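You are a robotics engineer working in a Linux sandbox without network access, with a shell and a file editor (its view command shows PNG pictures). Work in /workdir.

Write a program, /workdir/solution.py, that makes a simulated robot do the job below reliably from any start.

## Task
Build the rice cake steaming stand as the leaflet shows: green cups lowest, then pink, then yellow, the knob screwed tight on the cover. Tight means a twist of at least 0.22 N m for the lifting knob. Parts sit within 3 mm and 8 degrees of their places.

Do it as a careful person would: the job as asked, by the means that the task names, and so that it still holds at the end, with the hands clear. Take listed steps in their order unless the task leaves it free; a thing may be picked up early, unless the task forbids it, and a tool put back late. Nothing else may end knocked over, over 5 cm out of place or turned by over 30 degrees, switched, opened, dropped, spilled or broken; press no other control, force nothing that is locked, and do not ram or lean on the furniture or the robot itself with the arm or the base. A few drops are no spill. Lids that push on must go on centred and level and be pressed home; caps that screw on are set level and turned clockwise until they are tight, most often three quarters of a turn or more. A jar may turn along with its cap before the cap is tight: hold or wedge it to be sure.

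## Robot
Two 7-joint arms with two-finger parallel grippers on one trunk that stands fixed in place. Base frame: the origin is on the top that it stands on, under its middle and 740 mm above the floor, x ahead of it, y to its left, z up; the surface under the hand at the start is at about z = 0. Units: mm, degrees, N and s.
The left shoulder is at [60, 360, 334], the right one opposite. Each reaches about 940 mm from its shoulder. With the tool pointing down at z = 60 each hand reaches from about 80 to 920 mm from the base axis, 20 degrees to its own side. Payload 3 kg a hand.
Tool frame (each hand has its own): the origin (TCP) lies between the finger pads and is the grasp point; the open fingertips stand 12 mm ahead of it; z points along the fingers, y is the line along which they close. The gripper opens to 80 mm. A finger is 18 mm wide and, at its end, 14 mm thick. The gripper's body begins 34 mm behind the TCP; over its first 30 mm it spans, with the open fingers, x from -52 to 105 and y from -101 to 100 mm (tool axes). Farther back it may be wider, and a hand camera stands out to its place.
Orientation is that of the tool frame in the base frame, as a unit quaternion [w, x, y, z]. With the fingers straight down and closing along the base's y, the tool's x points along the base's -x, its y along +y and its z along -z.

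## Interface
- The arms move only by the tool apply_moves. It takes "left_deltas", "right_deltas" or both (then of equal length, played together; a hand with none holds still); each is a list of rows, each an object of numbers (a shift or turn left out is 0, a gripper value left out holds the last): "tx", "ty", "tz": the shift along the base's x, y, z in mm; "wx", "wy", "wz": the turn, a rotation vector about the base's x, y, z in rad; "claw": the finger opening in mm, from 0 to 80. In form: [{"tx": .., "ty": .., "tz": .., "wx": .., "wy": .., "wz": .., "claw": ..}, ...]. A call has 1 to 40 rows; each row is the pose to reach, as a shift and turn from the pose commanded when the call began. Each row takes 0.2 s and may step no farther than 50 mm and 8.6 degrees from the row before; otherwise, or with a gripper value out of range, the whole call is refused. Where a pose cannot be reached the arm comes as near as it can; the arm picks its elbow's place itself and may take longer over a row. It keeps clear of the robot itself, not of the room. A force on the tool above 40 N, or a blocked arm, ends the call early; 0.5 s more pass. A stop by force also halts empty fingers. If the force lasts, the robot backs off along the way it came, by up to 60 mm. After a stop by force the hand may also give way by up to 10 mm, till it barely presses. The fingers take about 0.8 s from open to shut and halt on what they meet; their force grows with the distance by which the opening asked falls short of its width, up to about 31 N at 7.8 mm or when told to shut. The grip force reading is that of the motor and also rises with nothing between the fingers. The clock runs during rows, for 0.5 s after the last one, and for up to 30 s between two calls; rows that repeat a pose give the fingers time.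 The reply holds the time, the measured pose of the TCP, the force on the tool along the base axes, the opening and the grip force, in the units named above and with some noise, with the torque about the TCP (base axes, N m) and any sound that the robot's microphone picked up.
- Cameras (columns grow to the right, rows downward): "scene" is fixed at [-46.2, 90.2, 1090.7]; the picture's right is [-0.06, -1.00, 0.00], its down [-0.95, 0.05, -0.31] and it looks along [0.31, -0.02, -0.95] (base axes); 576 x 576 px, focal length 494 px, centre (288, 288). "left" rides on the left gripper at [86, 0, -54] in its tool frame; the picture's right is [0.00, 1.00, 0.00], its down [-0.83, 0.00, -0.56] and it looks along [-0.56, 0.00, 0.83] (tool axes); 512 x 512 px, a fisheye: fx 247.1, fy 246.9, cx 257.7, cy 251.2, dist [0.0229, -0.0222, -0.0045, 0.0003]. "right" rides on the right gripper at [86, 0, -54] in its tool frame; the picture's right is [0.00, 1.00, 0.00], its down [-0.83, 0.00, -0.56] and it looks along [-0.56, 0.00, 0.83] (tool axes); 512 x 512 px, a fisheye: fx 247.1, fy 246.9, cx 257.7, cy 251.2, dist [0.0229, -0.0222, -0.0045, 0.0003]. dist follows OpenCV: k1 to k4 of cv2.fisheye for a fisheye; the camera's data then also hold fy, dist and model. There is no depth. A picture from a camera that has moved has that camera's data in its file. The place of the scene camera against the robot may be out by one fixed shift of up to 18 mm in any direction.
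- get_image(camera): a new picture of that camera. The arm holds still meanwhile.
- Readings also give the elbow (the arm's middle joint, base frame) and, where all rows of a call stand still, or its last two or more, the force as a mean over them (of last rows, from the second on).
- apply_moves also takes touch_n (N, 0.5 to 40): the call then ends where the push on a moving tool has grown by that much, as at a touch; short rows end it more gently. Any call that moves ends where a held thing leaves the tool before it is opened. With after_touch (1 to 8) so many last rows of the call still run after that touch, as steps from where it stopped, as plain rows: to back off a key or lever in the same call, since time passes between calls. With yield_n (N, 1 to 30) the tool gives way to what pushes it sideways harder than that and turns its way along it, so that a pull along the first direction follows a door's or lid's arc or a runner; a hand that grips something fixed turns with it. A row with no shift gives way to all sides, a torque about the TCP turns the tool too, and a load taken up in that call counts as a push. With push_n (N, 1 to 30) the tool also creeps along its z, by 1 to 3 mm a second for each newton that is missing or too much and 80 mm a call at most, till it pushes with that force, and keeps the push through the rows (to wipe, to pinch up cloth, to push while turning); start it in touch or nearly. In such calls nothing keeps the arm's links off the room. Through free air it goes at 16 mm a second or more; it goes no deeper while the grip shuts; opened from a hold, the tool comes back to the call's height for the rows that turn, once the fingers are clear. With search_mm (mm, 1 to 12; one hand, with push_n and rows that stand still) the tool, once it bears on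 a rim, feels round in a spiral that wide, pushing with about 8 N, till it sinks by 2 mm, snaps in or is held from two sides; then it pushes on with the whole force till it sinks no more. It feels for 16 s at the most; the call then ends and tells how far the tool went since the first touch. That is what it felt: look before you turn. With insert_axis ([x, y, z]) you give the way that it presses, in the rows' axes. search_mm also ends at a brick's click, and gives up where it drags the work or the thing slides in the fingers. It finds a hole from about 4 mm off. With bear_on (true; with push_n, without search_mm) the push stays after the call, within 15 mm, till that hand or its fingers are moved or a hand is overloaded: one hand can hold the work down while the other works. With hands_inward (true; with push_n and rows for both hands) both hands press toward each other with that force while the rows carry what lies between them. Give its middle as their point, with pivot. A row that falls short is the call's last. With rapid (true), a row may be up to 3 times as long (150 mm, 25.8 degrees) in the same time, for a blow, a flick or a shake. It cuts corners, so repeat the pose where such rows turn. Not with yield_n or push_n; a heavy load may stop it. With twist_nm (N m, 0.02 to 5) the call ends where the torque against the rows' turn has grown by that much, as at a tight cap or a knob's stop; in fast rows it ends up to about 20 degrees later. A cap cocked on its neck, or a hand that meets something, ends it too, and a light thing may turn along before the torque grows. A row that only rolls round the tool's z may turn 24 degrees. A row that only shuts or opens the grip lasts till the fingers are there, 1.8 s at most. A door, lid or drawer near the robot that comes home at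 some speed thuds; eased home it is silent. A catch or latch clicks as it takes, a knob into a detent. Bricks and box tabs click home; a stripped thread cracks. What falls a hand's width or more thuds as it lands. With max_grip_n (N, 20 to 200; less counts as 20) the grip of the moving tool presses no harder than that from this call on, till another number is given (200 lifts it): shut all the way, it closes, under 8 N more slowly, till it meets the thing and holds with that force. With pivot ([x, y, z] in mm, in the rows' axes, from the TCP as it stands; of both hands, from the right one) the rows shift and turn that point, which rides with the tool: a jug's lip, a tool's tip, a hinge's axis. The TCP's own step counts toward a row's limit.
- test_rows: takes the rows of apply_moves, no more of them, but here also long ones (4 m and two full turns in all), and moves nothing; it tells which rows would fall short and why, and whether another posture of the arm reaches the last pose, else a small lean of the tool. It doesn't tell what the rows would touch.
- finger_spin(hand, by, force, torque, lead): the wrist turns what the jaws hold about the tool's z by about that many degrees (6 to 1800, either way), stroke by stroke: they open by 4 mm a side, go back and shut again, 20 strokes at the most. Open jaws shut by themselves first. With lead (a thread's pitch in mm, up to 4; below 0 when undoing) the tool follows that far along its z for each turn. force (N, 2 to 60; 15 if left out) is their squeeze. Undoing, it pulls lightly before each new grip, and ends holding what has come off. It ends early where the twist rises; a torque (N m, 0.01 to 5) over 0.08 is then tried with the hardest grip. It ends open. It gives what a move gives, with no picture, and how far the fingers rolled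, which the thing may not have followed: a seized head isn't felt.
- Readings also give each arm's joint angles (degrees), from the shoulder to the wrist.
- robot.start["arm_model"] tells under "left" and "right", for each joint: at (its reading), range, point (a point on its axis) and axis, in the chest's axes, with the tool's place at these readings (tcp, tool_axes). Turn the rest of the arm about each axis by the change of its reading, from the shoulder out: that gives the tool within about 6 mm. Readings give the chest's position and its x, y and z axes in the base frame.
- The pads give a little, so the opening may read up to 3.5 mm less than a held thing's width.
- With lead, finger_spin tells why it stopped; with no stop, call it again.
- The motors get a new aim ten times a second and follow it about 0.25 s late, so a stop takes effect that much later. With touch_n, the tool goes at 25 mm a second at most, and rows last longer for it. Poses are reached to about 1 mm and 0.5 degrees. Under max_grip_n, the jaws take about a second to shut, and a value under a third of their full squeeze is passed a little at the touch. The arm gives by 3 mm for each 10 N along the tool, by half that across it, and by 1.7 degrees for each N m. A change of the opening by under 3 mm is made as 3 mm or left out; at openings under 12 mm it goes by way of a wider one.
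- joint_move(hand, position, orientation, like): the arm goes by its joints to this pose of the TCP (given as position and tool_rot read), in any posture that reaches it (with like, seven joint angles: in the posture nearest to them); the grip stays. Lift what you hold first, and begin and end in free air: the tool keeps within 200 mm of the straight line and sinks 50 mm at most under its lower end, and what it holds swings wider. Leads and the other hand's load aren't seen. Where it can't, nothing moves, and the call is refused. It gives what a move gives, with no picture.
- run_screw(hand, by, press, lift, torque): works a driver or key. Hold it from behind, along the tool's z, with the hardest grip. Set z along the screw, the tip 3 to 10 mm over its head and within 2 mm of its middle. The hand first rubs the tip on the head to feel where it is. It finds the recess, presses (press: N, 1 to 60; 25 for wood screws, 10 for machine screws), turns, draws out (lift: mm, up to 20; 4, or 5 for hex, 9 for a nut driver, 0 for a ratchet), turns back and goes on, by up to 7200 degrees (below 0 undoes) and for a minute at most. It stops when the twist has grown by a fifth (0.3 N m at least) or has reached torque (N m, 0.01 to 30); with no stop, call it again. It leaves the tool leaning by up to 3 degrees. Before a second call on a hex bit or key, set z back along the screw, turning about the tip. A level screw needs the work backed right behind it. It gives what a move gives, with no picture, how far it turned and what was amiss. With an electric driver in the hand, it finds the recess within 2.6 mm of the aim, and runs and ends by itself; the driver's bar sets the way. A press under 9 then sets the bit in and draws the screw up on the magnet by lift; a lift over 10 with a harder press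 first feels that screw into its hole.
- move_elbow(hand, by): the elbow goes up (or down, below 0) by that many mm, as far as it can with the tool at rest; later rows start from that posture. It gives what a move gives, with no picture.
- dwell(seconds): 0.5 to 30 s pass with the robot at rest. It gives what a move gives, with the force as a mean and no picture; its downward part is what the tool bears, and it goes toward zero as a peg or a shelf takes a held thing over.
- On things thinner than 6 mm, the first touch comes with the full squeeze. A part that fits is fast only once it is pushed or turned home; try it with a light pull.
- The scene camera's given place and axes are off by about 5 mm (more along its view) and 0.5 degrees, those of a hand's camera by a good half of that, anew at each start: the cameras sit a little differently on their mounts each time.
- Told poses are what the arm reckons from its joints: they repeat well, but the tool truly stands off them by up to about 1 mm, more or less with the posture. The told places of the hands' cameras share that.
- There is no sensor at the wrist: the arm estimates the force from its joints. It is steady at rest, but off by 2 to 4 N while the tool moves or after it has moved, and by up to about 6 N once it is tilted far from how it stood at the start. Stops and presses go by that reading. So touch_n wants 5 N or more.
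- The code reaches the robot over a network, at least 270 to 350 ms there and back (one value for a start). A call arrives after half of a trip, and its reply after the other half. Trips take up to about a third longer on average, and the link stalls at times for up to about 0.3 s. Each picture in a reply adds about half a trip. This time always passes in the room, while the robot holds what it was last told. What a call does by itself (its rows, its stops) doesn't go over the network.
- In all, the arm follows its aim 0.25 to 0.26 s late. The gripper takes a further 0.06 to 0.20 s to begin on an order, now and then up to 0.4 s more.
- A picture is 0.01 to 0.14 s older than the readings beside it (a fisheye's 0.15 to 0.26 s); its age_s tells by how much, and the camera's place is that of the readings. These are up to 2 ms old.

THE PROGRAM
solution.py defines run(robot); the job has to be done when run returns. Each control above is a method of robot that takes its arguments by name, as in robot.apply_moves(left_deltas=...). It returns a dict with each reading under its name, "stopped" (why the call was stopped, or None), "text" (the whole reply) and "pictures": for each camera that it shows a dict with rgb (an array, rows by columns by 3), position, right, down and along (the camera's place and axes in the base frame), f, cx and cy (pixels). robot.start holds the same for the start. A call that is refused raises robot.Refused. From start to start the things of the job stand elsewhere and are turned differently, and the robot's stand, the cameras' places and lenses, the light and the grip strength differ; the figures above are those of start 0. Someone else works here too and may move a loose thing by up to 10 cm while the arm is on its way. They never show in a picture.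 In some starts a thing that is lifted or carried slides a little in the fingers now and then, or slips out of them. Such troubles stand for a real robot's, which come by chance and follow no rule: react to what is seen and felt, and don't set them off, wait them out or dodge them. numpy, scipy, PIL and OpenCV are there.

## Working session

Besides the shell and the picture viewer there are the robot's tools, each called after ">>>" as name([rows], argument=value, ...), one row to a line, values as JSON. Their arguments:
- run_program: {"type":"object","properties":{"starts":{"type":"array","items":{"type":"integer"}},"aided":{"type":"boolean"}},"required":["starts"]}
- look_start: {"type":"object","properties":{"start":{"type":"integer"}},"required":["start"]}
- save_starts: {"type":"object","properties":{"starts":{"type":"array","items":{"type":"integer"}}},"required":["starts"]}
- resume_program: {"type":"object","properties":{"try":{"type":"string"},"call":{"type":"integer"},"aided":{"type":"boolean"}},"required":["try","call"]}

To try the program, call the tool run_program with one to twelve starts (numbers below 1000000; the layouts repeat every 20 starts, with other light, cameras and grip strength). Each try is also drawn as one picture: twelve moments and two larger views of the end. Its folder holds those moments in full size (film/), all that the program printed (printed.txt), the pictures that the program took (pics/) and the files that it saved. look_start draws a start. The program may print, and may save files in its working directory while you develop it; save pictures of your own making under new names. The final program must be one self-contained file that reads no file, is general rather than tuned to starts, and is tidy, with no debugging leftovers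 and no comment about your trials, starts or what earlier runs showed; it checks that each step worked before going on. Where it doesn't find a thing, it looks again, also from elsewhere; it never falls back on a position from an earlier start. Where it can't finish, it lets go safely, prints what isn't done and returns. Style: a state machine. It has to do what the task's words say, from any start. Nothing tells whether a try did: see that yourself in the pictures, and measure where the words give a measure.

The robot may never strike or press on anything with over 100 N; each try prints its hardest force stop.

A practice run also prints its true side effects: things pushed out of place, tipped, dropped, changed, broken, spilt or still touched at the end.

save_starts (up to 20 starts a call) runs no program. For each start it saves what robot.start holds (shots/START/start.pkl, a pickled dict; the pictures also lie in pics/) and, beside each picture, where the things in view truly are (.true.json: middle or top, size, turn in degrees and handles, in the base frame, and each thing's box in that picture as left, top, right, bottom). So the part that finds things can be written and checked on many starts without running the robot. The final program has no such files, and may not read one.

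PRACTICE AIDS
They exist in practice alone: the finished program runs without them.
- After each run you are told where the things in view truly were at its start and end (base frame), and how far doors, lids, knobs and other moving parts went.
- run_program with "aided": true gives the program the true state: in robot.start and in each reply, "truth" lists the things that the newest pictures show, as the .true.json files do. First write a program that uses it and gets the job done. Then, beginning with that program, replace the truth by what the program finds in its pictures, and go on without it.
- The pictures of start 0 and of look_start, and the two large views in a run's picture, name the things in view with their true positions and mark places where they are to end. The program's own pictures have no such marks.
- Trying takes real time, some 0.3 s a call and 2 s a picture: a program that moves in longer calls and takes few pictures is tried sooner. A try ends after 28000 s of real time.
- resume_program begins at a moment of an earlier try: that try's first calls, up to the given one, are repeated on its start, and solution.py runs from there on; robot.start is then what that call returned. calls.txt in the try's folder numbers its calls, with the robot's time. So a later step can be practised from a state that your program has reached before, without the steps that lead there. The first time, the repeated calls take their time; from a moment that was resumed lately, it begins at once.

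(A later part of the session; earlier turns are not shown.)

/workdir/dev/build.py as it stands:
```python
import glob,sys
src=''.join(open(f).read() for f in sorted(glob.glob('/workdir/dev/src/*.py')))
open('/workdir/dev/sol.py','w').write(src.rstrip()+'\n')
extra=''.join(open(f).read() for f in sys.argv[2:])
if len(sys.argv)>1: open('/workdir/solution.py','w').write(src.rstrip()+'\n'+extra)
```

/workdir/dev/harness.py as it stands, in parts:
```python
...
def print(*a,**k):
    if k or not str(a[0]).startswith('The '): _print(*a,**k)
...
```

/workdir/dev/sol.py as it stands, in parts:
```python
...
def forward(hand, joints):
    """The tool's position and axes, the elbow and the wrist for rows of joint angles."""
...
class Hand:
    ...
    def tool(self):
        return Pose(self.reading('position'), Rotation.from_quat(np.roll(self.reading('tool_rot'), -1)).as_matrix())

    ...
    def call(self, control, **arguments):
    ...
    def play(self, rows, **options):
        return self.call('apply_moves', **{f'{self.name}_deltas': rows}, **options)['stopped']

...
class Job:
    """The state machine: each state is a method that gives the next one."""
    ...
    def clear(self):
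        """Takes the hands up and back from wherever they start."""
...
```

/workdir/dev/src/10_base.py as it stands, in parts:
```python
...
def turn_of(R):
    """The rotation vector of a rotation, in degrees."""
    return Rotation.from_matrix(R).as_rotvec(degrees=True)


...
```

View /workdir/runs/011_start0/film.png

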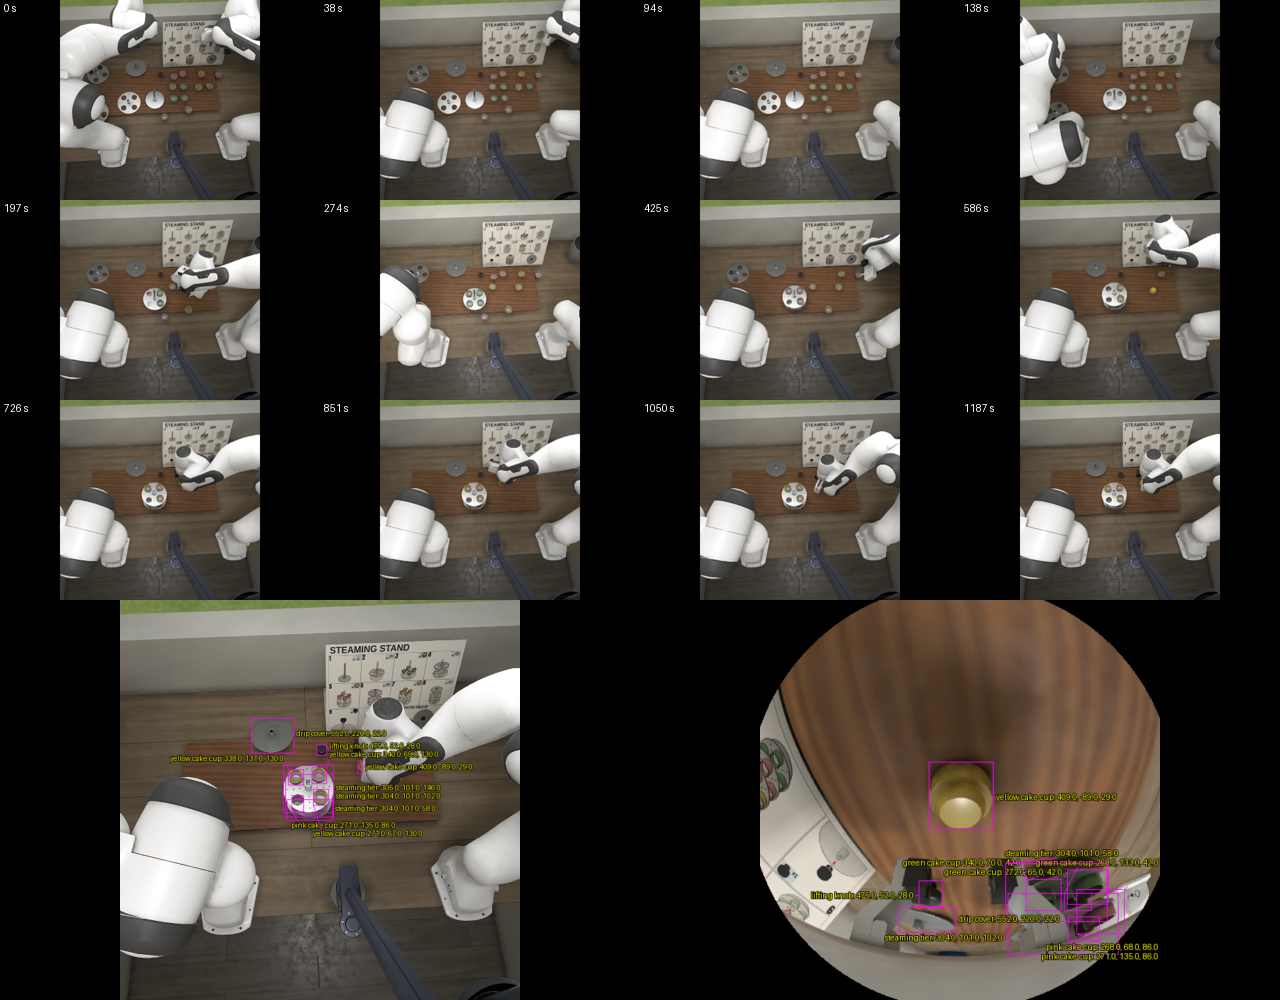

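```bash
cd /workdir/dev; ./lg 011_start0 196 204; echo ...; ./lg 011_start0 368 398; echo ...;  ./lg 011_start0 494 575
```

```text
--- carry @127 step 5
128 243s joint r [23,15,13,134,8,42,-165] -> [440.3,-59.2,120.8] [25,14,11,134,8,42,-166] g 43.1 F [0.0,-0.1,-0.1] T 0.07
129 246s joint r [32,31,28,107,-19,47,-182] -> [400.6,179.8,158.3] [31,31,29,107,-20,47,-181] g 43.1 F [1.0,-0.8,0.5] T 0.01
130 joint_move REFUSED it found no way there; nothing moved {'hand': '','position': [279.7,231.5,131.6],'like': [43.0,45.5,38.6,89.6,-39.3,77.3,-201.0],'orientation': [0.2,0.5,0.8,-0.1]}
!!! setback joint_move was refused: it found no way there; nothing moved
    cpu 6.5
    load green cup [10.4,0.0,25.4] t157.9 y-40.4 rod base [304.8,99.2,14.4] t0.1 y0.7 top tier [304.6,100.0,35.5] t0.2 y0.3
--- recover @130 step 5
--- carry @130 step 5
...
--- carry @228 step 10
229 435s joint r [16,2,5,142,32,58,-150] -> [413.7,-148.0,171.3] [20,2,1,142,32,58,-150] g 43.1 F [-0.1,1.1,-1.1] T 0.08
230 437s joint r [2,-2,40,131,8,86,-169] -> [323.7,-92.0,251.1] [30,-1,12,131,7,86,-168] g 43.1 F [0.4,-1.4,0.2] T -0.19
231 440s joint r [1,19,66,117,-21,94,-187] -> [287.5,14.9,258.5] [1,19,66,117,-21,94,-187] g 42.8 F [2.4,-1.4,-0.3] T -0.15
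232 442s joint r [1,40,92,103,-50,102,-205] -> [272.2,135.4,364.1] [0,39,92,103,-49,101,-206] g 42.8 F [-0.4,-0.5,0.7] T 0.1
233 444s joint r [10,50,71,115,-63,82,-195] -> [272.1,135.8,143.6] [10,49,70,115,-62,81,-195] g 42.8 F [0.7,-1.2,0.3] T 0.11
234 look right
    mark[sight_load] 0.66 pink cup [273.3,135.1,115.7] t0.4 y44.6
    mark[sight_stand] 0.84 tier [304.9,101.1,79.7] t0.3 y-0.3
    load pink cup [9.4,0.5,26.4] t157.7 y10.3 rod base [305.3,99.6,14.4] t0.1 y0.1 top tier [304.9,101.1,79.7] t0.3 y-0.3
--- seat @234 step 10
235 446s apply r {'tx': -2.14,'ty': 0.33,'tz': -22.72,'wx': -0.01,'wz': 0.01} -> [270.7,135.8,120.6] [12,51,68,114,-63,80,-195] g 42.8 F [-0.5,-0.8,0.2] T 0.1
236 448s apply r {'tx': -0.74,'ty': 0.33,'tz': -22.22,'wy': -0.01} -> [271.2,135.1,104.9] [13,52,66,115,-65,78,-194] g 42.8 F [1.8,-2.4,-1.0] T -0.14 stopped in row 6 (right hand): the force on the tool changed
!!! setback the cup did not go into its seat
--- recover @236 step 10
237 450s apply r {'tz': 48.83} -> [269.7,135.7,154.1] [10,47,71,115,-60,81,-196] g 42.8 F [1.2,1.0,0.3] T -0.11
--- carry @237 step 10
238 451s joint r [9,50,72,116,-66,81,-201] -> [269.8,135.6,143.8] [10,48,70,117,-64,79,-201] g 42.8 F [0.4,-0.4,0.9] T 0.06
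239 look right
    mark[sight_load] 0.65 pink cup [269.6,136.5,117.0] t0.8 y-37.9
    mark[sight_stand] 0.79 tier [304.9,100.6,79.4] t0.4 y-1.3
    load pink cup [11.0,0.5,24.5] t158.4 y11.0 rod base [305.4,99.2,14.4] t0.1 y0.1 top tier [304.9,100.6,79.4] t0.4 y-1.3
--- seat @239 step 10
240 453s apply r {'tx': 2.46,'ty': -1.34,'tz': -24.21,'wy': 0.01,'wz': -0.01} -> [271.6,134.9,120.2] [11,50,68,116,-65,77,-200] g 42.8 F [0.5,-0.6,0.9] T 0.0
241 455s apply r {'tx': 0.66,'ty': -0.64,'tz': -23.11,'wz': -0.01} -> [272.2,134.4,97.5] [13,51,65,116,-68,75,-199] g 42.8 F [0.7,-0.3,1.1] T 0.06 stopped in row 6 (right hand): the force on the tool changed by
--- release @241 step 10
242 456s apply r {'claw': 56.0} -> [272.2,134.3,97.6] [13,51,65,116,-68,75,-199] g 56.0 F [0.7,-0.7,1.1] T 0.02
243 458s apply r {'tx': 0.06,'ty': -0.04,'tz': 44.99} -> [272.9,133.8,142.2] [10,47,70,117,-63,78,-202] g 56.0 F [1.2,-1.0,0.3] T 0.09
244 look right
    mark[find_placed] 0.85 pink cup [273.1,134.9,69.3] t0.6 y-38.6
    pink cup [273.1,134.9,70.8] t0.0 y-38.6
...
--- approach @299 step 14
300 562s apply r {'claw': 56.0} -> [269.2,66.5,187.9] [20,-3,40,153,-34,9,50] g 56.3 F [-0.4,1.3,0.6] T -0.11
301 564s joint r [21,-8,34,151,-20,22,1] -> [334.9,19.5,210.8] [25,-8,30,151,-20,22,1] g 56.3 F [-0.3,0.8,0.5] T 0.01
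302 566s joint r [22,-13,28,149,-6,36,-48] -> [363.6,-27.0,237.7] [23,-12,27,149,-6,36,-48] g 56.3 F [0.0,0.4,-0.6] T -0.23
303 569s joint r [23,-17,22,146,8,50,-97] -> [361.0,-59.7,267.9] [24,-17,20,147,8,50,-97] g 56.3 F [-0.4,0.3,-0.7] T 0.07
304 571s joint r [10,-5,28,148,-3,48,-142] -> [381.0,-129.8,177.6] [12,-5,25,148,-4,49,-142] g 56.3 F [0.8,-0.7,2.2] T -0.01
305 573s joint r [-4,7,34,150,-15,47,-187] -> [370.6,-189.7,101.3] [-1,6,32,150,-14,46,-188] g 56.3 F [0.1,0.5,1.2] T 0.01
306 look right
    mark[approach] 0.85 yellow cup [370.0,-190.9,13.1] t0.0 y0.1
    yellow cup [370.0,-190.9,13.1] t0.0 y0.1
--- grasp @306 step 14
307 577s apply r {'tx': -0.55,'ty': -1.23,'tz': -60.74} -> [370.6,-190.8,40.4] [1,19,26,148,-26,40,-178] g 56.3 F [0.6,-1.9,1.0] T 0.02
308 578s apply r {'claw': 0.0} -> [369.8,-191.0,40.6] [1,18,26,148,-26,40,-178] g 42.3 F [0.9,-1.9,0.3] T -0.09
309 580s apply r {'tx': 0.95,'ty': 1.13,'tz': 60.9,'wx': 0.01} -> [370.6,-190.4,102.0] [-2,6,32,150,-14,46,-188] g 42.3 F [-0.3,-0.3,-0.4] T 0.15
--- carry @309 step 14
310 582s joint r [17,3,29,121,-2,77,-180] -> [403.7,-102.5,186.4] [3,5,36,134,-9,63,-182] g 24.4 F [0.1,1.0,0.8] T -0.05 stopped (right hand): the held thing left the tool; the commanded pose is now the measure
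!!! setback something slipped out of the right hand
    load yellow cup [10.6,0.0,25.4] t157.7 y40.0 rod base [305.8,99.8,14.5] t0.1 y-1.3 top tier [305.4,100.2,124.2] t0.1 y-1.0
--- recover @310 step 14
311 583s apply r {'claw': 38.4} -> [403.6,-105.0,184.7] [3,5,36,135,-9,63,-183] g 38.4 F [0.7,0.1,0.2] T 0.01
--- survey @311 step 14
312 586s joint r [2,-5,24,138,-5,66,-118] -> [434.9,-190.6,231.8] [-2,-5,29,138,-4,66,-118] g 38.4 F [-0.4,-0.5,-0.1] T -0.02
313 589s joint r [2,-15,13,141,-1,69,-52] -> [440.5,-268.0,282.7] [1,-16,14,141,0,69,-53] g 38.4 F [-0.6,1.3,0.0] T 0.13
314 591s joint r [2,-26,1,144,3,72,13] -> [426.0,-331.5,329.2] [2,-26,2,144,3,72,13] g 38.4 F [0.1,0.0,0.2] T -0.27
315 look right
316 594s joint r [1,-11,35,127,12,70,28] -> [416.5,-57.4,329.5] [1,-11,35,127,12,70,28] g 38.4 F [-0.7,-0.3,0.1] T -0.04
317 look right
318 598s joint r [-50,-31,4,145,2,67,-2] -> [329.8,-627.8,363.8] [-50,-31,4,145,2,67,-2] g 38.4 F [0.1,0.6,-0.3] T 0.01
319 601s joint l [-19,-30,34,142,19,75,6] -> [408.7,228.5,329.5] [-18,-30,33,142,19,75,6] g 43.7 F [1.3,-0.4,0.9] T -0.06
320 look left
321 603s joint l [-58,-23,34,137,7,70,-38] -> [434.5,528.3,329.8] [-58,-22,33,137,7,70,-38] g 43.7 F [1.7,-2.3,1.1] T -0.07
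322 look left
    mark[sight_stand] 0.68 tier [304.7,100.1,124.3] t0.4 y-0.4
    mark[find_placed] 0.00 yellow cup [339.4,134.4,113.6] t1.6 y-0.0
    mark[find_placed] 0.00 yellow cup [271.3,133.6,117.4] t0.4 y-0.0
    cpu 3.4
    | base [305.1,99.7,14.5] t0.1 y-1.3 | tier [304.7,99.1,36.7] t0.2 y2.0 | green cup [338.1,67.1,27.6] t0.2 y27.9 | green cup [272.5,65.1,27.6] t0.2 y-15.2 | green cup [335.4,134.9,27.9] t0.1 y-2.2 | green cu
--- choose @322 step 14
323 610s joint l [-70,-31,-4,145,-2,67,2] -> [158.2,727.4,364.0] [-71,-31,-4,144,-2,67,2] g 43.7 F [2.8,-0.8,0.9] T -0.08
--- approach @323 step 14
324 612s apply r {'claw': 56.0} -> [328.8,-628.7,363.7] [-50,-31,4,145,2,67,-2] g 56.3 F [0.1,0.3,-0.2] T 0.04
325 615s joint r [-37,-14,20,141,12,60,-69] -> [471.2,-464.6,272.1] [-34,-14,17,141,12,60,-68] g 56.3 F [-1.5,0.1,-0.4] T 0.03
326 618s joint r [-20,13,33,144,21,37,-135] -> [464.9,-220.9,101.3] [-20,13,34,144,21,37,-135] g 56.3 F [-0.2,0.3,-0.2] T 0.04
327 look right
    mark[approach] 0.89 yellow cup [465.2,-222.5,13.2] t0.1 y-0.1
    yellow cup [465.2,-222.5,13.2] t0.1 y-0.1
--- grasp @327 step 14
328 622s apply r {'tx': 0.29,'ty': -1.64,'tz': -60.6} -> [465.8,-223.4,40.5] [-18,24,30,142,16,28,-134] g 56.3 F [-0.9,0.0,0.0] T -0.04
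329 623s apply r {'claw': 0.0} -> [465.8,-223.4,40.6] [-18,24,30,142,16,28,-134] g 43.1 F [-0.9,0.0,0.0] T -0.04
330 625s apply r {'tx': -0.33,'ty': 1.7,'tz': 60.9,'wx': -0.01} -> [465.1,-221.8,101.4] [-21,13,34,144,20,38,-134] g 43.1 F [0.1,-0.1,-1.2] T -0.19
--- carry @330 step 14
331 627s joint r [8,19,30,122,8,58,-148] -> [444.6,-22.6,163.3] [7,19,30,122,8,58,-148] g 43.1 F [-0.8,0.2,0.1] T 0.13
332 629s joint r [37,24,25,101,-4,79,-162] -> [339.4,134.4,233.3] [36,24,27,101,-4,79,-161] g 43.1 F [0.6,-0.1,-0.1] T 0.02
333 630s joint r [36,28,26,103,-6,74,-161] -> [339.7,135.1,188.0] [36,28,26,103,-6,74,-161] g 43.1 F [0.6,-1.3,0.2] T -0.12
334 look right
    mark[sight_load] 0.74 yellow cup [338.2,133.1,159.9] t0.8 y4.5
    mark[sight_stand] 0.87 tier [305.2,100.1,124.5] t0.4 y-0.4
    load yellow cup [8.3,0.3,27.0] t157.1 y-39.6 rod base [305.6,99.6,14.5] t0.1 y-1.3 top tier [305.2,100.1,124.5] t0.4 y-0.4
--- seat @334 step 14
335 632s apply r {'tx': 1.56,'ty': 0.88,'tz': -22.13,'wy': 0.01} -> [341.5,135.3,165.4] [36,30,26,103,-7,72,-161] g 43.1 F [0.0,0.3,0.8] T -0.01
336 634s apply r {'tx': -0.24,'ty': 0.68,'tz': -22.03} -> [340.6,136.3,147.2] [36,32,26,103,-7,70,-160] g 43.1 F [0.0,-0.3,-1.0] T -0.06 stopped in row 6 (right hand): the force on the tool changed by as much a
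!!! setback the cup did not go into its seat
--- recover @336 step 14
337 636s apply r {'tz': 51.27} -> [340.7,135.7,199.2] [35,28,27,101,-6,76,-161] g 43.1 F [0.8,-0.7,-0.7] T -0.12
--- carry @337 step 14
338 637s joint r [36,28,26,102,-6,75,-161] -> [340.8,136.2,189.0] [35,29,27,102,-6,75,-161] g 43.1 F [0.2,-1.0,-0.3] T 0.05
339 look right
    mark[sight_load] 0.77 yellow cup [338.9,134.0,160.7] t0.3 y4.4
    mark[sight_stand] 0.82 tier [305.4,100.4,123.7] t0.8 y1.0
    load yellow cup [8.4,0.3,27.2] t157.2 y-39.7 rod base [305.7,100.0,14.5] t0.1 y-1.3 top tier [305.4,100.4,123.7] t0.8 y1.0
--- seat @339 step 14
340 639s apply r {'tx': -0.3,'ty': 1.05,'tz': -23.55,'wz': 0.03} -> [341.1,137.4,165.0] [35,31,27,102,-8,72,-162] g 43.1 F [1.3,0.1,0.8] T -0.1
341 641s apply r {'tx': -0.6,'ty': -0.15,'tz': -22.05,'wx': -0.01} -> [340.4,136.7,148.2] [35,32,27,103,-8,70,-161] g 43.1 F [0.3,-0.8,-0.6] T -0.03 stopped in row 6 (right hand): the force on the tool changed 
!!! setback the cup did not go into its seat
--- recover @341 step 14
342 643s apply r {'tz': 49.58} -> [340.1,136.9,198.6] [34,28,28,101,-7,76,-162] g 43.1 F [-0.2,-1.5,0.2] T -0.24
--- carry @342 step 14
343 644s joint r [36,29,26,101,-6,75,-162] -> [340.5,136.7,188.2] [34,29,28,101,-7,75,-161] g 43.1 F [0.4,-0.8,1.2] T -0.11
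344 look right
    mark[sight_load] 0.75 yellow cup [338.9,134.8,160.4] t0.2 y5.9
    mark[sight_stand] 0.84 tier [305.4,100.2,124.1] t1.1 y1.3
    load yellow cup [8.5,0.2,26.6] t156.9 y-39.8 rod base [305.8,99.7,14.5] t0.1 y-1.3 top tier [305.4,100.2,124.1] t1.1 y1.3
```

```bash
cd /workdir/dev; for s in 2 19; do echo == $s; ./lg 011_start$s | grep -B2 REFUSED | grep -v "^--$\|^---\|mark\|cpu" | sed 's/REFUSED it found no way there; nothing moved//; s/ g [0-9.]* F.*//; s/.orientation.: \[[^]]*\],//; s/.hand.: ..,//' | cut -c1-170 | head -42; done
```

```text
== 2
101 181s joint r [22,7,-4,150,58,15,-82] -> [494.5,-248.0,117.4] [15,7,3,150,57,14,-82]
102 183s joint r [20,10,-16,154,107,-6,-54] -> [412.8,-450.0,93.6] [19,10,-15,154,108,-6,-55]
103 joint_move  {'position': [207.9,-481.5,101.5],'like': [18.0,13.1,-28.1,158.1,155.9,-26.7,-27.0],'orientation': [0.1,0.9,0.3,-0.2]}
176 341s joint l [-4,-27,-26,153,42,36,-24] -> [473.1,534.0,328.9] [-4,-27,-26,152,42,36,-24]
177 343s joint l [48,-24,-49,161,87,5,-50] -> [468.7,377.6,206.4] [46,-22,-46,160,90,6,-52]
178 joint_move  {'position': [243.5,320.7,110.0],'like': [100.2,-19.9,-71.5,169.0,131.5,-25.5,-76.0],'orientation': [-0.0,-0.2,1.0,0.0]}
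193 379s joint l [-4,-27,-26,153,42,36,-31] -> [472.8,534.2,329.6] [-4,-27,-26,153,42,36,-31]
194 381s joint l [48,-24,-49,161,87,5,-63] -> [468.6,378.1,206.0] [46,-22,-47,160,89,7,-65]
195 joint_move  {'position': [243.6,320.2,110.0],'like': [100.4,-19.8,-71.6,168.9,131.6,-25.5,-96.0],'orientation': [0.0,-0.1,1.0,0.0]}
210 416s joint l [-4,-27,-26,153,43,36,5] -> [472.8,533.6,329.0] [-4,-27,-26,153,43,36,5]
211 418s joint l [48,-23,-49,161,88,5,9] -> [468.8,378.7,205.3] [46,-22,-46,160,89,7,8]
212 joint_move  {'position': [243.8,320.1,110.0],'like': [100.2,-19.3,-71.6,168.7,132.5,-25.2,13.0],'orientation': [-0.0,0.9,-0.5,0.0]}
227 452s joint l [-60,-24,21,151,-52,38,39] -> [373.6,692.2,326.7] [-59,-24,20,151,-53,38,40]
228 454s joint l [-64,-17,45,158,-102,8,77] -> [453.8,475.7,193.3] [-60,-16,41,158,-102,10,76]
229 joint_move  {'position': [243.5,320.2,110.0],'like': [-68.1,-10.1,69.6,165.0,-152.5,-20.8,114.0],'orientation': [0.0,0.4,0.9,0.0]}
245 492s joint l [-4,-27,-27,153,42,36,-44] -> [473.1,533.9,329.5] [-4,-27,-26,153,42,36,-44]
246 494s joint l [48,-24,-49,161,87,5,-90] -> [468.3,378.7,205.5] [48,-23,-48,161,87,6,-90]
247 joint_move  {'position': [243.7,320.5,110.0],'like': [100.3,-19.8,-71.6,168.9,131.5,-25.5,-136.0],'orientation': [0.0,0.3,1.0,0.0]}
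265 536s joint l [-4,-27,-26,153,42,36,-37] -> [473.2,534.4,329.4] [-4,-27,-26,153,42,36,-37]
266 538s joint l [48,-24,-49,161,87,5,-77] -> [468.3,378.1,207.0] [46,-23,-46,161,88,7,-78]
267 joint_move  {'position': [243.5,320.5,110.0],'like': [100.3,-19.8,-71.5,169.0,131.6,-25.4,-116.0],'orientation': [-0.0,0.1,1.0,-0.0]}
282 573s joint l [-4,-27,-26,153,43,36,12] -> [473.2,534.7,329.5] [-4,-27,-26,152,43,36,12]
283 575s joint l [48,-23,-49,161,88,5,23] -> [468.4,378.3,205.4] [46,-22,-46,161,89,7,22]
284 joint_move  {'position': [243.6,320.1,110.0],'like': [100.2,-19.3,-71.5,168.7,132.5,-25.2,33.0],'orientation': [0.0,0.9,-0.4,0.0]}
300 611s joint l [-4,-28,-26,153,42,36,-51] -> [472.2,534.0,329.7] [-4,-28,-27,153,42,36,-51]
301 613s joint l [48,-24,-49,161,87,5,-103] -> [468.2,378.1,206.6] [46,-23,-47,161,88,7,-104]
302 joint_move  {'position': [243.4,320.4,110.0],'like': [100.3,-19.8,-71.5,169.0,131.6,-25.5,-156.0],'orientation': [-0.0,0.4,0.9,0.0]}
317 649s joint l [-58,-23,20,151,-55,38,6] -> [380.1,688.9,324.5] [-57,-23,19,151,-55,39,6]
318 652s joint l [-61,-15,44,157,-107,9,10] -> [457.4,460.6,188.5] [-64,-16,47,157,-107,8,10]
319 joint_move  {'position': [243.9,320.2,110.0],'like': [-63.6,-7.2,67.9,163.9,-160.1,-20.0,14.0],'orientation': [-0.0,1.0,0.2,0.0]}
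333 681s joint l [-60,-24,21,151,-52,38,33] -> [374.0,691.6,327.2] [-59,-24,20,151,-53,38,33]
334 684s joint l [-64,-17,45,158,-102,9,63] -> [453.9,475.6,193.2] [-60,-16,41,158,-102,10,62]
335 joint_move  {'position': [243.6,320.3,110.0],'like': [-68.1,-10.0,69.7,164.9,-152.5,-20.8,94.0],'orientation': [0.0,0.5,0.9,0.0]}
== 19
55 104s apply l {'tx': -0.49,'ty': -0.34,'tz': 73.24,'wz': -0.01} -> [203.7,158.0,122.1] [74,0,-2,158,152,-21,-80]
56 joint_move  {'position': [281.6,2.2,259.6],'like': [56.8,-22.0,7.1,159.5,109.4,13.5,-43.3],'orientation': [0.1,0.0,0.9,-0.4]}
58 107s joint l [74,-8,-5,156,159,-29,-91] -> [203.4,158.6,168.0] [73,-8,-4,156,159,-29,-91]
59 109s joint l [70,-12,-2,154,119,-10,-77] -> [303.8,41.2,224.1] [69,-12,-2,153,122,-10,-80]
60 joint_move  {'position': [299.5,-61.7,303.5],'like': [66.1,-16.7,0.8,151.3,79.0,8.8,-63.0],'orientation': [0.2,0.4,0.8,-0.3]}
61 joint_move  {'position': [326.2,-33.7,287.4],'like': [52.1,-16.2,10.4,152.0,87.4,10.6,-48.3],'orientation': [0.2,0.2,0.9,-0.3]}
62 joint_move  {'position': [330.9,-18.8,400.6],'like': [45.6,-32.4,12.6,153.7,79.6,17.2,-38.7],'orientation': [0.2,0.2,0.9,-0.4]}
63 joint_move  {'position': [326.2,-33.7,287.4],'like': [52.1,-16.2,10.4,152.0,87.4,10.6,-48.3],'orientation': [0.2,0.2,0.9,-0.3]}
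167 299s apply l {'tx': -0.06,'ty': 0.82,'tz': 73.48} -> [255.2,380.7,122.8] [-21,-1,-3,161,-159,-25,26]
168 joint_move  {'position': [434.4,298.6,145.8],'like': [-1.0,-0.3,-4.5,153.5,-119.3,-6.7,34.0],'orientation': [0.2,0.6,0.7,0.1]}
169 joint_move  {'position': [433.5,298.9,144.9],'like': [-14.2,-0.2,8.7,153.5,-119.7,-6.7,34.2],'orientation': [0.2,0.6,0.7,0.1]}
217 385s joint r [17,1,13,151,55,15,-125] -> [469.7,-145.8,160.2] [9,1,21,151,56,15,-125]
218 387s joint r [13,7,-3,155,107,-7,-72] -> [425.1,-404.7,106.3] [11,7,-1,155,105,-7,-70]
219 joint_move  {'position': [199.3,-467.5,101.5],'like': [8.2,12.5,-18.7,158.2,158.3,-28.6,-20.0],'orientation': [0.0,0.9,0.3,-0.2]}
233 419s joint r [-56,-31,-1,143,-36,44,-34] -> [270.6,-778.1,440.4] [-57,-31,-1,143,-36,44,-34]
234 421s joint r [-66,-10,3,152,-94,8,-10] -> [322.9,-744.1,236.2] [-64,-10,1,151,-96,8,-8]
235 joint_move  {'position': [199.3,-467.4,101.5],'like': [-75.9,11.3,7.9,159.9,-151.9,-28.5,15.0],'orientation': [0.2,-0.6,0.8,0.1]}
248 451s joint r [-53,-17,10,149,53,35,-6] -> [422.1,-661.9,291.3] [-54,-17,10,149,53,35,-6]
249 453s joint r [-35,-3,10,154,101,2,-7] -> [391.5,-610.1,162.6] [-43,-3,17,154,102,2,-8]
250 joint_move  {'position': [198.9,-467.8,101.5],'like': [-17.8,11.6,9.6,159.6,148.6,-30.5,-8.0],'orientation': [0.0,0.9,0.3,-0.2]}
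265 486s joint r [-49,-31,-8,142,-36,46,-34] -> [268.8,-776.7,440.0] [-49,-32,-8,142,-37,46,-34]
266 488s joint r [-53,-10,-10,152,-91,8,-14] -> [324.0,-745.7,240.0] [-53,-10,-10,152,-91,8,-13]
267 joint_move  {'position': [198.9,-467.1,101.5],'like': [-56.8,11.0,-12.8,161.1,-145.4,-30.0,7.0],'orientation': [0.2,-0.6,0.8,0.1]}
282 519s apply r {'claw': 56.0} -> [250.3,-688.9,364.1] [-71,-32,10,145,6,67,-5]
283 522s joint r [-54,-10,20,153,74,17,-2] -> [427.8,-644.4,222.9] [-51,-9,17,153,73,17,-2]
284 joint_move  {'position': [199.1,-467.3,101.5],'like': [-36.8,12.7,30.0,160.7,142.1,-32.4,0.0],'orientation': [0.0,0.9,0.3,-0.2]}
300 556s joint r [-44,-27,-16,150,-43,37,-27] -> [271.8,-771.2,355.2] [-45,-27,-15,150,-42,37,-28]
301 558s joint r [-40,-7,-25,156,-91,2,-14] -> [316.5,-702.1,193.5] [-42,-8,-24,156,-92,2,-13]
302 joint_move  {'position': [199.5,-467.5,101.5],'like': [-36.4,12.5,-34.3,162.2,-138.6,-32.2,-1.0],'orientation': [0.2,-0.6,0.8,0.1]}
316 587s joint r [-60,-30,2,143,-35,43,-35] -> [272.1,-782.5,438.4] [-59,-30,1,143,-36,43,-34]
317 590s joint r [-78,-7,15,150,-98,7,-6] -> [322.9,-746.1,218.0] [-78,-7,16,150,-99,6,-5]
318 joint_move  {'position': [199.4,-467.7,101.5],'like': [-97.1,16.5,29.1,157.1,-160.9,-29.4,24.0],'orientation': [0.2,-0.6,0.8,0.1]}
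335 632s joint r [-77,-1,37,157,143,-18,49] -> [209.0,-599.9,128.6] [-67,-1,28,158,142,-17,51]
336 634s joint r [-130,21,72,140,161,-33,41] -> [226.0,-632.1,149.1] [-129,20,70,140,163,-33,39]
337 joint_move  {'position': [199.1,-468.1,101.5],'like': [-129.1,29.5,75.9,159.0,157.9,-27.5,79.0],'orientation': [0.2,-0.6,0.8,0.1]}
439 830s joint r [18,-10,18,162,69,13,-46] -> [412.9,-168.8,173.5] [17,-10,18,162,69,14,-46]
440 832s joint r [22,1,13,161,106,-8,-28] -> [383.7,-270.2,119.3] [18,0,18,162,101,-8,-22]
441 joint_move  {'position': [248.0,-350.9,101.5],'like': [25.6,11.4,9.0,160.0,143.7,-29.8,-10.0],'orientation': [0.1,0.8,0.6,-0.1]}
455 862s joint r [-62,-17,11,150,-46,36,3] -> [318.4,-744.6,288.3] [-64,-18,13,150,-45,35,3]
456 865s joint r [-53,-3,13,155,-97,4,11] -> [417.2,-573.7,160.2] [-53,-3,12,155,-96,5,10]
457 joint_move  {'position': [248.0,-350.7,101.5],'like': [-44.8,11.1,14.8,160.6,-147.9,-26.8,19.0],'orientation': [-0.1,0.8,-0.6,-0.1]}
472 895s joint r [-32,-17,3,149,54,35,-9] -> [486.3,-561.5,294.7] [-33,-17,4,149,54,35,-10]
```

```bash
cd /workdir/dev; ./lg 011_start19 | grep -A14 "^167 " | cut -c1-200 | sed 's/ g [0-9.]* F.*//'; ./lg 011_start19 | grep -A12 "^63 joint" | cut -c1-200| sed 's/ g [0-9.]* F.*//'; cat > exp1.py <<'EOF'

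def run(robot):
    job=Job(robot); job.clear()
    def jm(h,q,like=True):
        p,R=forward(h,np.array(q,float))[:2]
        try:
            r=job.hands[h].call('joint_move',hand=h,position=p.tolist(),orientation=np.roll(Rotation.from_matrix(R).as_quat(),1).tolist(),**({'like':list(map(float,q))} if like else {}))
            print('ok ',h,q,np.round(p).astype(int).tolist(),np.round(job.hands[h].joints).astype(int).tolist()); return True
        except Setback as e: print('REF',h,q,np.round(p).astype(int).tolist(),str(e)[24:]); return False
    def test(h,q,go=False):
        H=job.hands[h]; T=H.tool; rows=[]
        for j in np.linspace(H.joints,q,16)[1:]:
            p,R=forward(h,j)[:2]; rows.append(dict(zip(('tx','ty','tz','wx','wy','wz'),np.r_[p-T.p,np.radians(turn_of(R@T.R.T))].tolist())))
        print('test',robot.test_rows(**{h+'_deltas':rows})['text'][:700])
        if go:
            H.play(rows); print('  went',np.round(H.tool.p).tolist(),np.round(H.joints).astype(int).tolist(),H.readings['stopped'],[l for l in H.readings['text'].split('\n') if not l.startswith(('left_','right_','chest','clock','truth'))])
    jm('right',[22,-10,-4,150,58,15,-82]); jm('right',[20,0,-16,154,107,-6,-54])
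    if not jm('right',[18,3,-28,158,156,-27,-27]): test('right',[18,3,-28,158,156,-27,-27])
    if not jm('right',[18,8,-28,158,156,-27,-27]): test('right',[18,8,-28,158,156,-27,-27])
    if not jm('right',[18,13.1,-28.1,158.1,155.9,-26.7,-27]): test('right',[18,13.1,-28.1,158.1,155.9,-26.7,-27],True)
    jm('left',[-4,-27,-26,153,42,36,-24]); jm('left',[48,-24,-49,161,87,5,-50])
    if not jm('left',[100.2,-19.9,-71.5,169.0,131.5,-25.5,-76.0]):
        test('left',[100.2,-19.9,-71.5,169.0,131.5,-25.5,-76.0],True)
    jm('left',[100.2,-19.9,-71.5,169.0,131.5,-25.5,-76.0],False)
EOF
python3 build.py x exp1.py
```

```text
167 299s apply l {'tx': -0.06,'ty': 0.82,'tz': 73.48} -> [255.2,380.7,122.8] [-21,-1,-3,161,-159,-25,26]
--- carry @167 step 6
168 joint_move REFUSED it found no way there; nothing moved {'hand': '','position': [434.4,298.6,145.8],'like': [-1.0,-0.3,-4.5,153.5,-119.3,-6.7,34.0],'orientation': [0.2,0.6,0.7,0.1]}
!!! setback joint_move was refused: it found no way there; nothing moved
    load tier [0.3,-0.0,36.0] t179.8 y-10.4 rod base [304.5,-48.3,14.1] t0.4 y-0.6 top tier [304.8,-48.6,36.3] t0.2 y0.0
--- recover @168 step 6
--- carry @168 step 6
169 joint_move REFUSED it found no way there; nothing moved {'hand': '','position': [433.5,298.9,144.9],'like': [-14.2,-0.2,8.7,153.5,-119.7,-6.7,34.2],'orientation': [0.2,0.6,0.7,0.1]}
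!!! setback joint_move was refused: it found no way there; nothing moved
    load tier [0.3,-0.0,36.0] t179.8 y-10.4 rod base [304.5,-48.3,14.1] t0.4 y-0.6 top tier [304.8,-48.6,36.3] t0.2 y0.0
--- recover @169 step 6
--- carry @169 step 6
170 302s joint l [-5,-9,-1,158,-118,-8,-9] -> [421.4,296.6,177.8] [-3,-9,-3,158,-120,-7,-7]
171 304s joint l [12,-17,0,155,-77,10,-43] -> [500.5,219.2,275.0] [11,-17,0,155,-76,10,-44]
172 306s joint l [28,-25,1,152,-36,28,-78] -> [473.6,140.8,345.4] [28,-25,1,152,-36,28,-78]
63 joint_move REFUSED it found no way there; nothing moved {'hand': '','position': [326.2,-33.7,287.4],'like': [52.1,-16.2,10.4,152.0,87.4,10.6,-48.3],'orientation': [0.2,0.2,0.9,-0.3]}
!!! setback joint_move was refused: it found no way there; nothing moved
    load tier [0.1,-0.0,36.2] t179.9 y-20.2 rod base [305.4,-50.5,14.3] t0.4 y0.8 top base [305.4,-50.5,14.3] t0.4 y0.8
--- recover @63 step 1
--- carry @63 step 1
64 113s joint l [67,-14,-4,148,93,4,-47] -> [344.8,-42.4,303.4] [68,-14,-5,148,91,4,-45]
65 115s joint l [64,-17,-6,143,64,18,-13] -> [349.1,-86.6,370.4] [62,-16,-4,143,64,18,-13]
66 116s joint l [62,-19,-8,138,34,33,21] -> [350.6,-82.6,409.0] [60,-19,-6,138,35,33,20]
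67 118s joint l [71,-10,-19,136,17,40,46] -> [369.1,-62.3,323.2] [71,-10,-19,136,17,41,45]
68 120s joint l [80,-2,-31,133,-1,48,70] -> [395.3,-16.1,249.6] [65,-2,-17,134,-1,48,70]
69 look left
    mark[sight_load] 0.73 tier [394.6,-17.1,213.7] t0.5 y0.7
    mark[sight_stand] 1.00 base [306.3,-49.9,14.2] t0.4 y-0.3
```

>>> run_program(starts=[2], aided=true)

```text
start 2: the program ran to its end; ended at 31 s after 17 calls; force stops 0; side effects: none; picture: runs/012_start2/film.png
truly, at the start (base frame, mm): steaming tier middle [243.0, 320.0, 36.0], turned 79.0 degrees; green cake cup middle [391.0, -211.0, 29.0], turned 97.0 degrees; green cake cup middle [191.0, -107.0, 15.0], turned -162.0 degrees; green cake cup middle [459.0, -487.0, 16.0], turned 7.0 degrees; green cake cup middle [209.0, -480.0, 16.0], turned -69.0 degrees; steaming tier middle [533.0, 352.0, 36.0], turned 127.0 degrees; pink cake cup middle [510.0, -292.0, 29.0], turned 11.0 degrees; pink cake cup middle [266.0, -194.0, 29.0], turned 144.0 degrees; pink cake cup middle [362.0, -446.0, 29.0], turned 51.0 degrees; pink cake cup middle [454.0, -119.0, 29.0], turned -163.0 degrees; steaming tier middle [295.0, 118.0, 36.0], turned -90.0 degrees; yellow cake cup middle [293.0, -278.0, 29.0], turned -147.0 degrees; yellow cake cup middle [460.0, -395.0, 29.0], turned -75.0 degrees; yellow cake cup middle [442.0, -327.0, 29.0], turned -66.0 degrees; yellow cake cup middle [341.0, -355.0, 29.0], turned -159.0 degrees; drip cover middle [504.0, 116.0, 25.0], turned 89.0 degrees
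truly, at the end (base frame, mm): steaming tier middle [243.0, 320.0, 36.0], turned 79.0 degrees; green cake cup middle [391.0, -211.0, 29.0], turned 97.0 degrees; green cake cup middle [191.0, -107.0, 15.0], turned -162.0 degrees; green cake cup middle [459.0, -487.0, 16.0], turned 7.0 degrees; green cake cup middle [209.0, -480.0, 16.0], turned -69.0 degrees; steaming tier middle [533.0, 352.0, 36.0], turned 127.0 degrees; pink cake cup middle [510.0, -292.0, 29.0], turned 11.0 degrees; pink cake cup middle [266.0, -194.0, 29.0], turned 144.0 degrees; pink cake cup middle [362.0, -446.0, 29.0], turned 51.0 degrees; pink cake cup middle [454.0, -119.0, 29.0], turned -163.0 degrees; steaming tier middle [295.0, 118.0, 36.0], turned -90.0 degrees; yellow cake cup middle [293.0, -278.0, 29.0], turned -147.0 degrees; yellow cake cup middle [460.0, -395.0, 29.0], turned -75.0 degrees; yellow cake cup middle [442.0, -327.0, 29.0], turned -66.0 degrees; yellow cake cup middle [341.0, -355.0, 29.0], turned -159.0 degrees; drip cover middle [504.0, 116.0, 25.0], turned 89.0 degrees
ok  right [22, -10, -4, 150, 58, 15, -82] [536, -232, 258] [22, -10, -4, 150, 58, 15, -82]
ok  right [20, 0, -16, 154, 107, -6, -54] [449, -437, 150] [15, 0, -12, 153, 109, -6, -57]
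ok  right [18, 3, -28, 158, 156, -27, -27] [245, -469, 124] [7, 3, -16, 158, 154, -27, -25]
ok  right [18, 8, -28, 158, 156, -27, -27] [227, -475, 113] [15, 8, -25, 158, 155, -27, -26]
REF right [18, 13.1, -28.1, 158.1, 155.9, -26.7, -27] [208, -481, 102] it found no way there; nothing moved
test right hand would fall short: row 15 (row 15: the arm would meet the robot's body; short by 3.0 mm and 1.0 degrees; no clear posture reaches the last pose from here; it does with the tool turned by [11.0, 9.0, -6.0] degrees about the base axes)
  went [211.0, -480.0, 104.0] [15, 12, -25, 158, 154, -27, -25] None ["right hand out of reach, approached as far as the arm can: row 15 (row 15: the arm would meet the robot's body; short by 3.0 mm and 1.0 degrees)", "right joints allow a turn about the tool's z of: [150.0, 0.0]"]
ok  left [-4, -27, -26, 153, 42, 36, -24] [471, 533, 323] [-4, -27, -26, 153, 42, 36, -24]
ok  left [48, -24, -49, 161, 87, 5, -50] [467, 381, 206] [46, -23, -47, 161, 88, 6, -50]
REF left [100.2, -19.9, -71.5, 169.0, 131.5, -25.5, -76.0] [243, 321, 110] it found no way there; nothing moved
test left hand would fall short: row 14, 15 (row 14: the arm would meet the robot's body; short by 3.0 mm and 1.0 degrees; another posture of the arm reaches the last pose)
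  went [265.0, 319.0, 111.0] [96, -20, -69, 168, 128, -23, -74] None ["left hand out of reach, approached as far as the arm can: row 14 (row 14: the arm would meet the robot's body; short by 3.0 mm and 1.0 degrees)", "left joints allow a turn about the tool's z of: [0.0, -230.0]"]
REF left [100.2, -19.9, -71.5, 169.0, 131.5, -25.5, -76.0] [243, 321, 110] it found no way there; nothing moved
```

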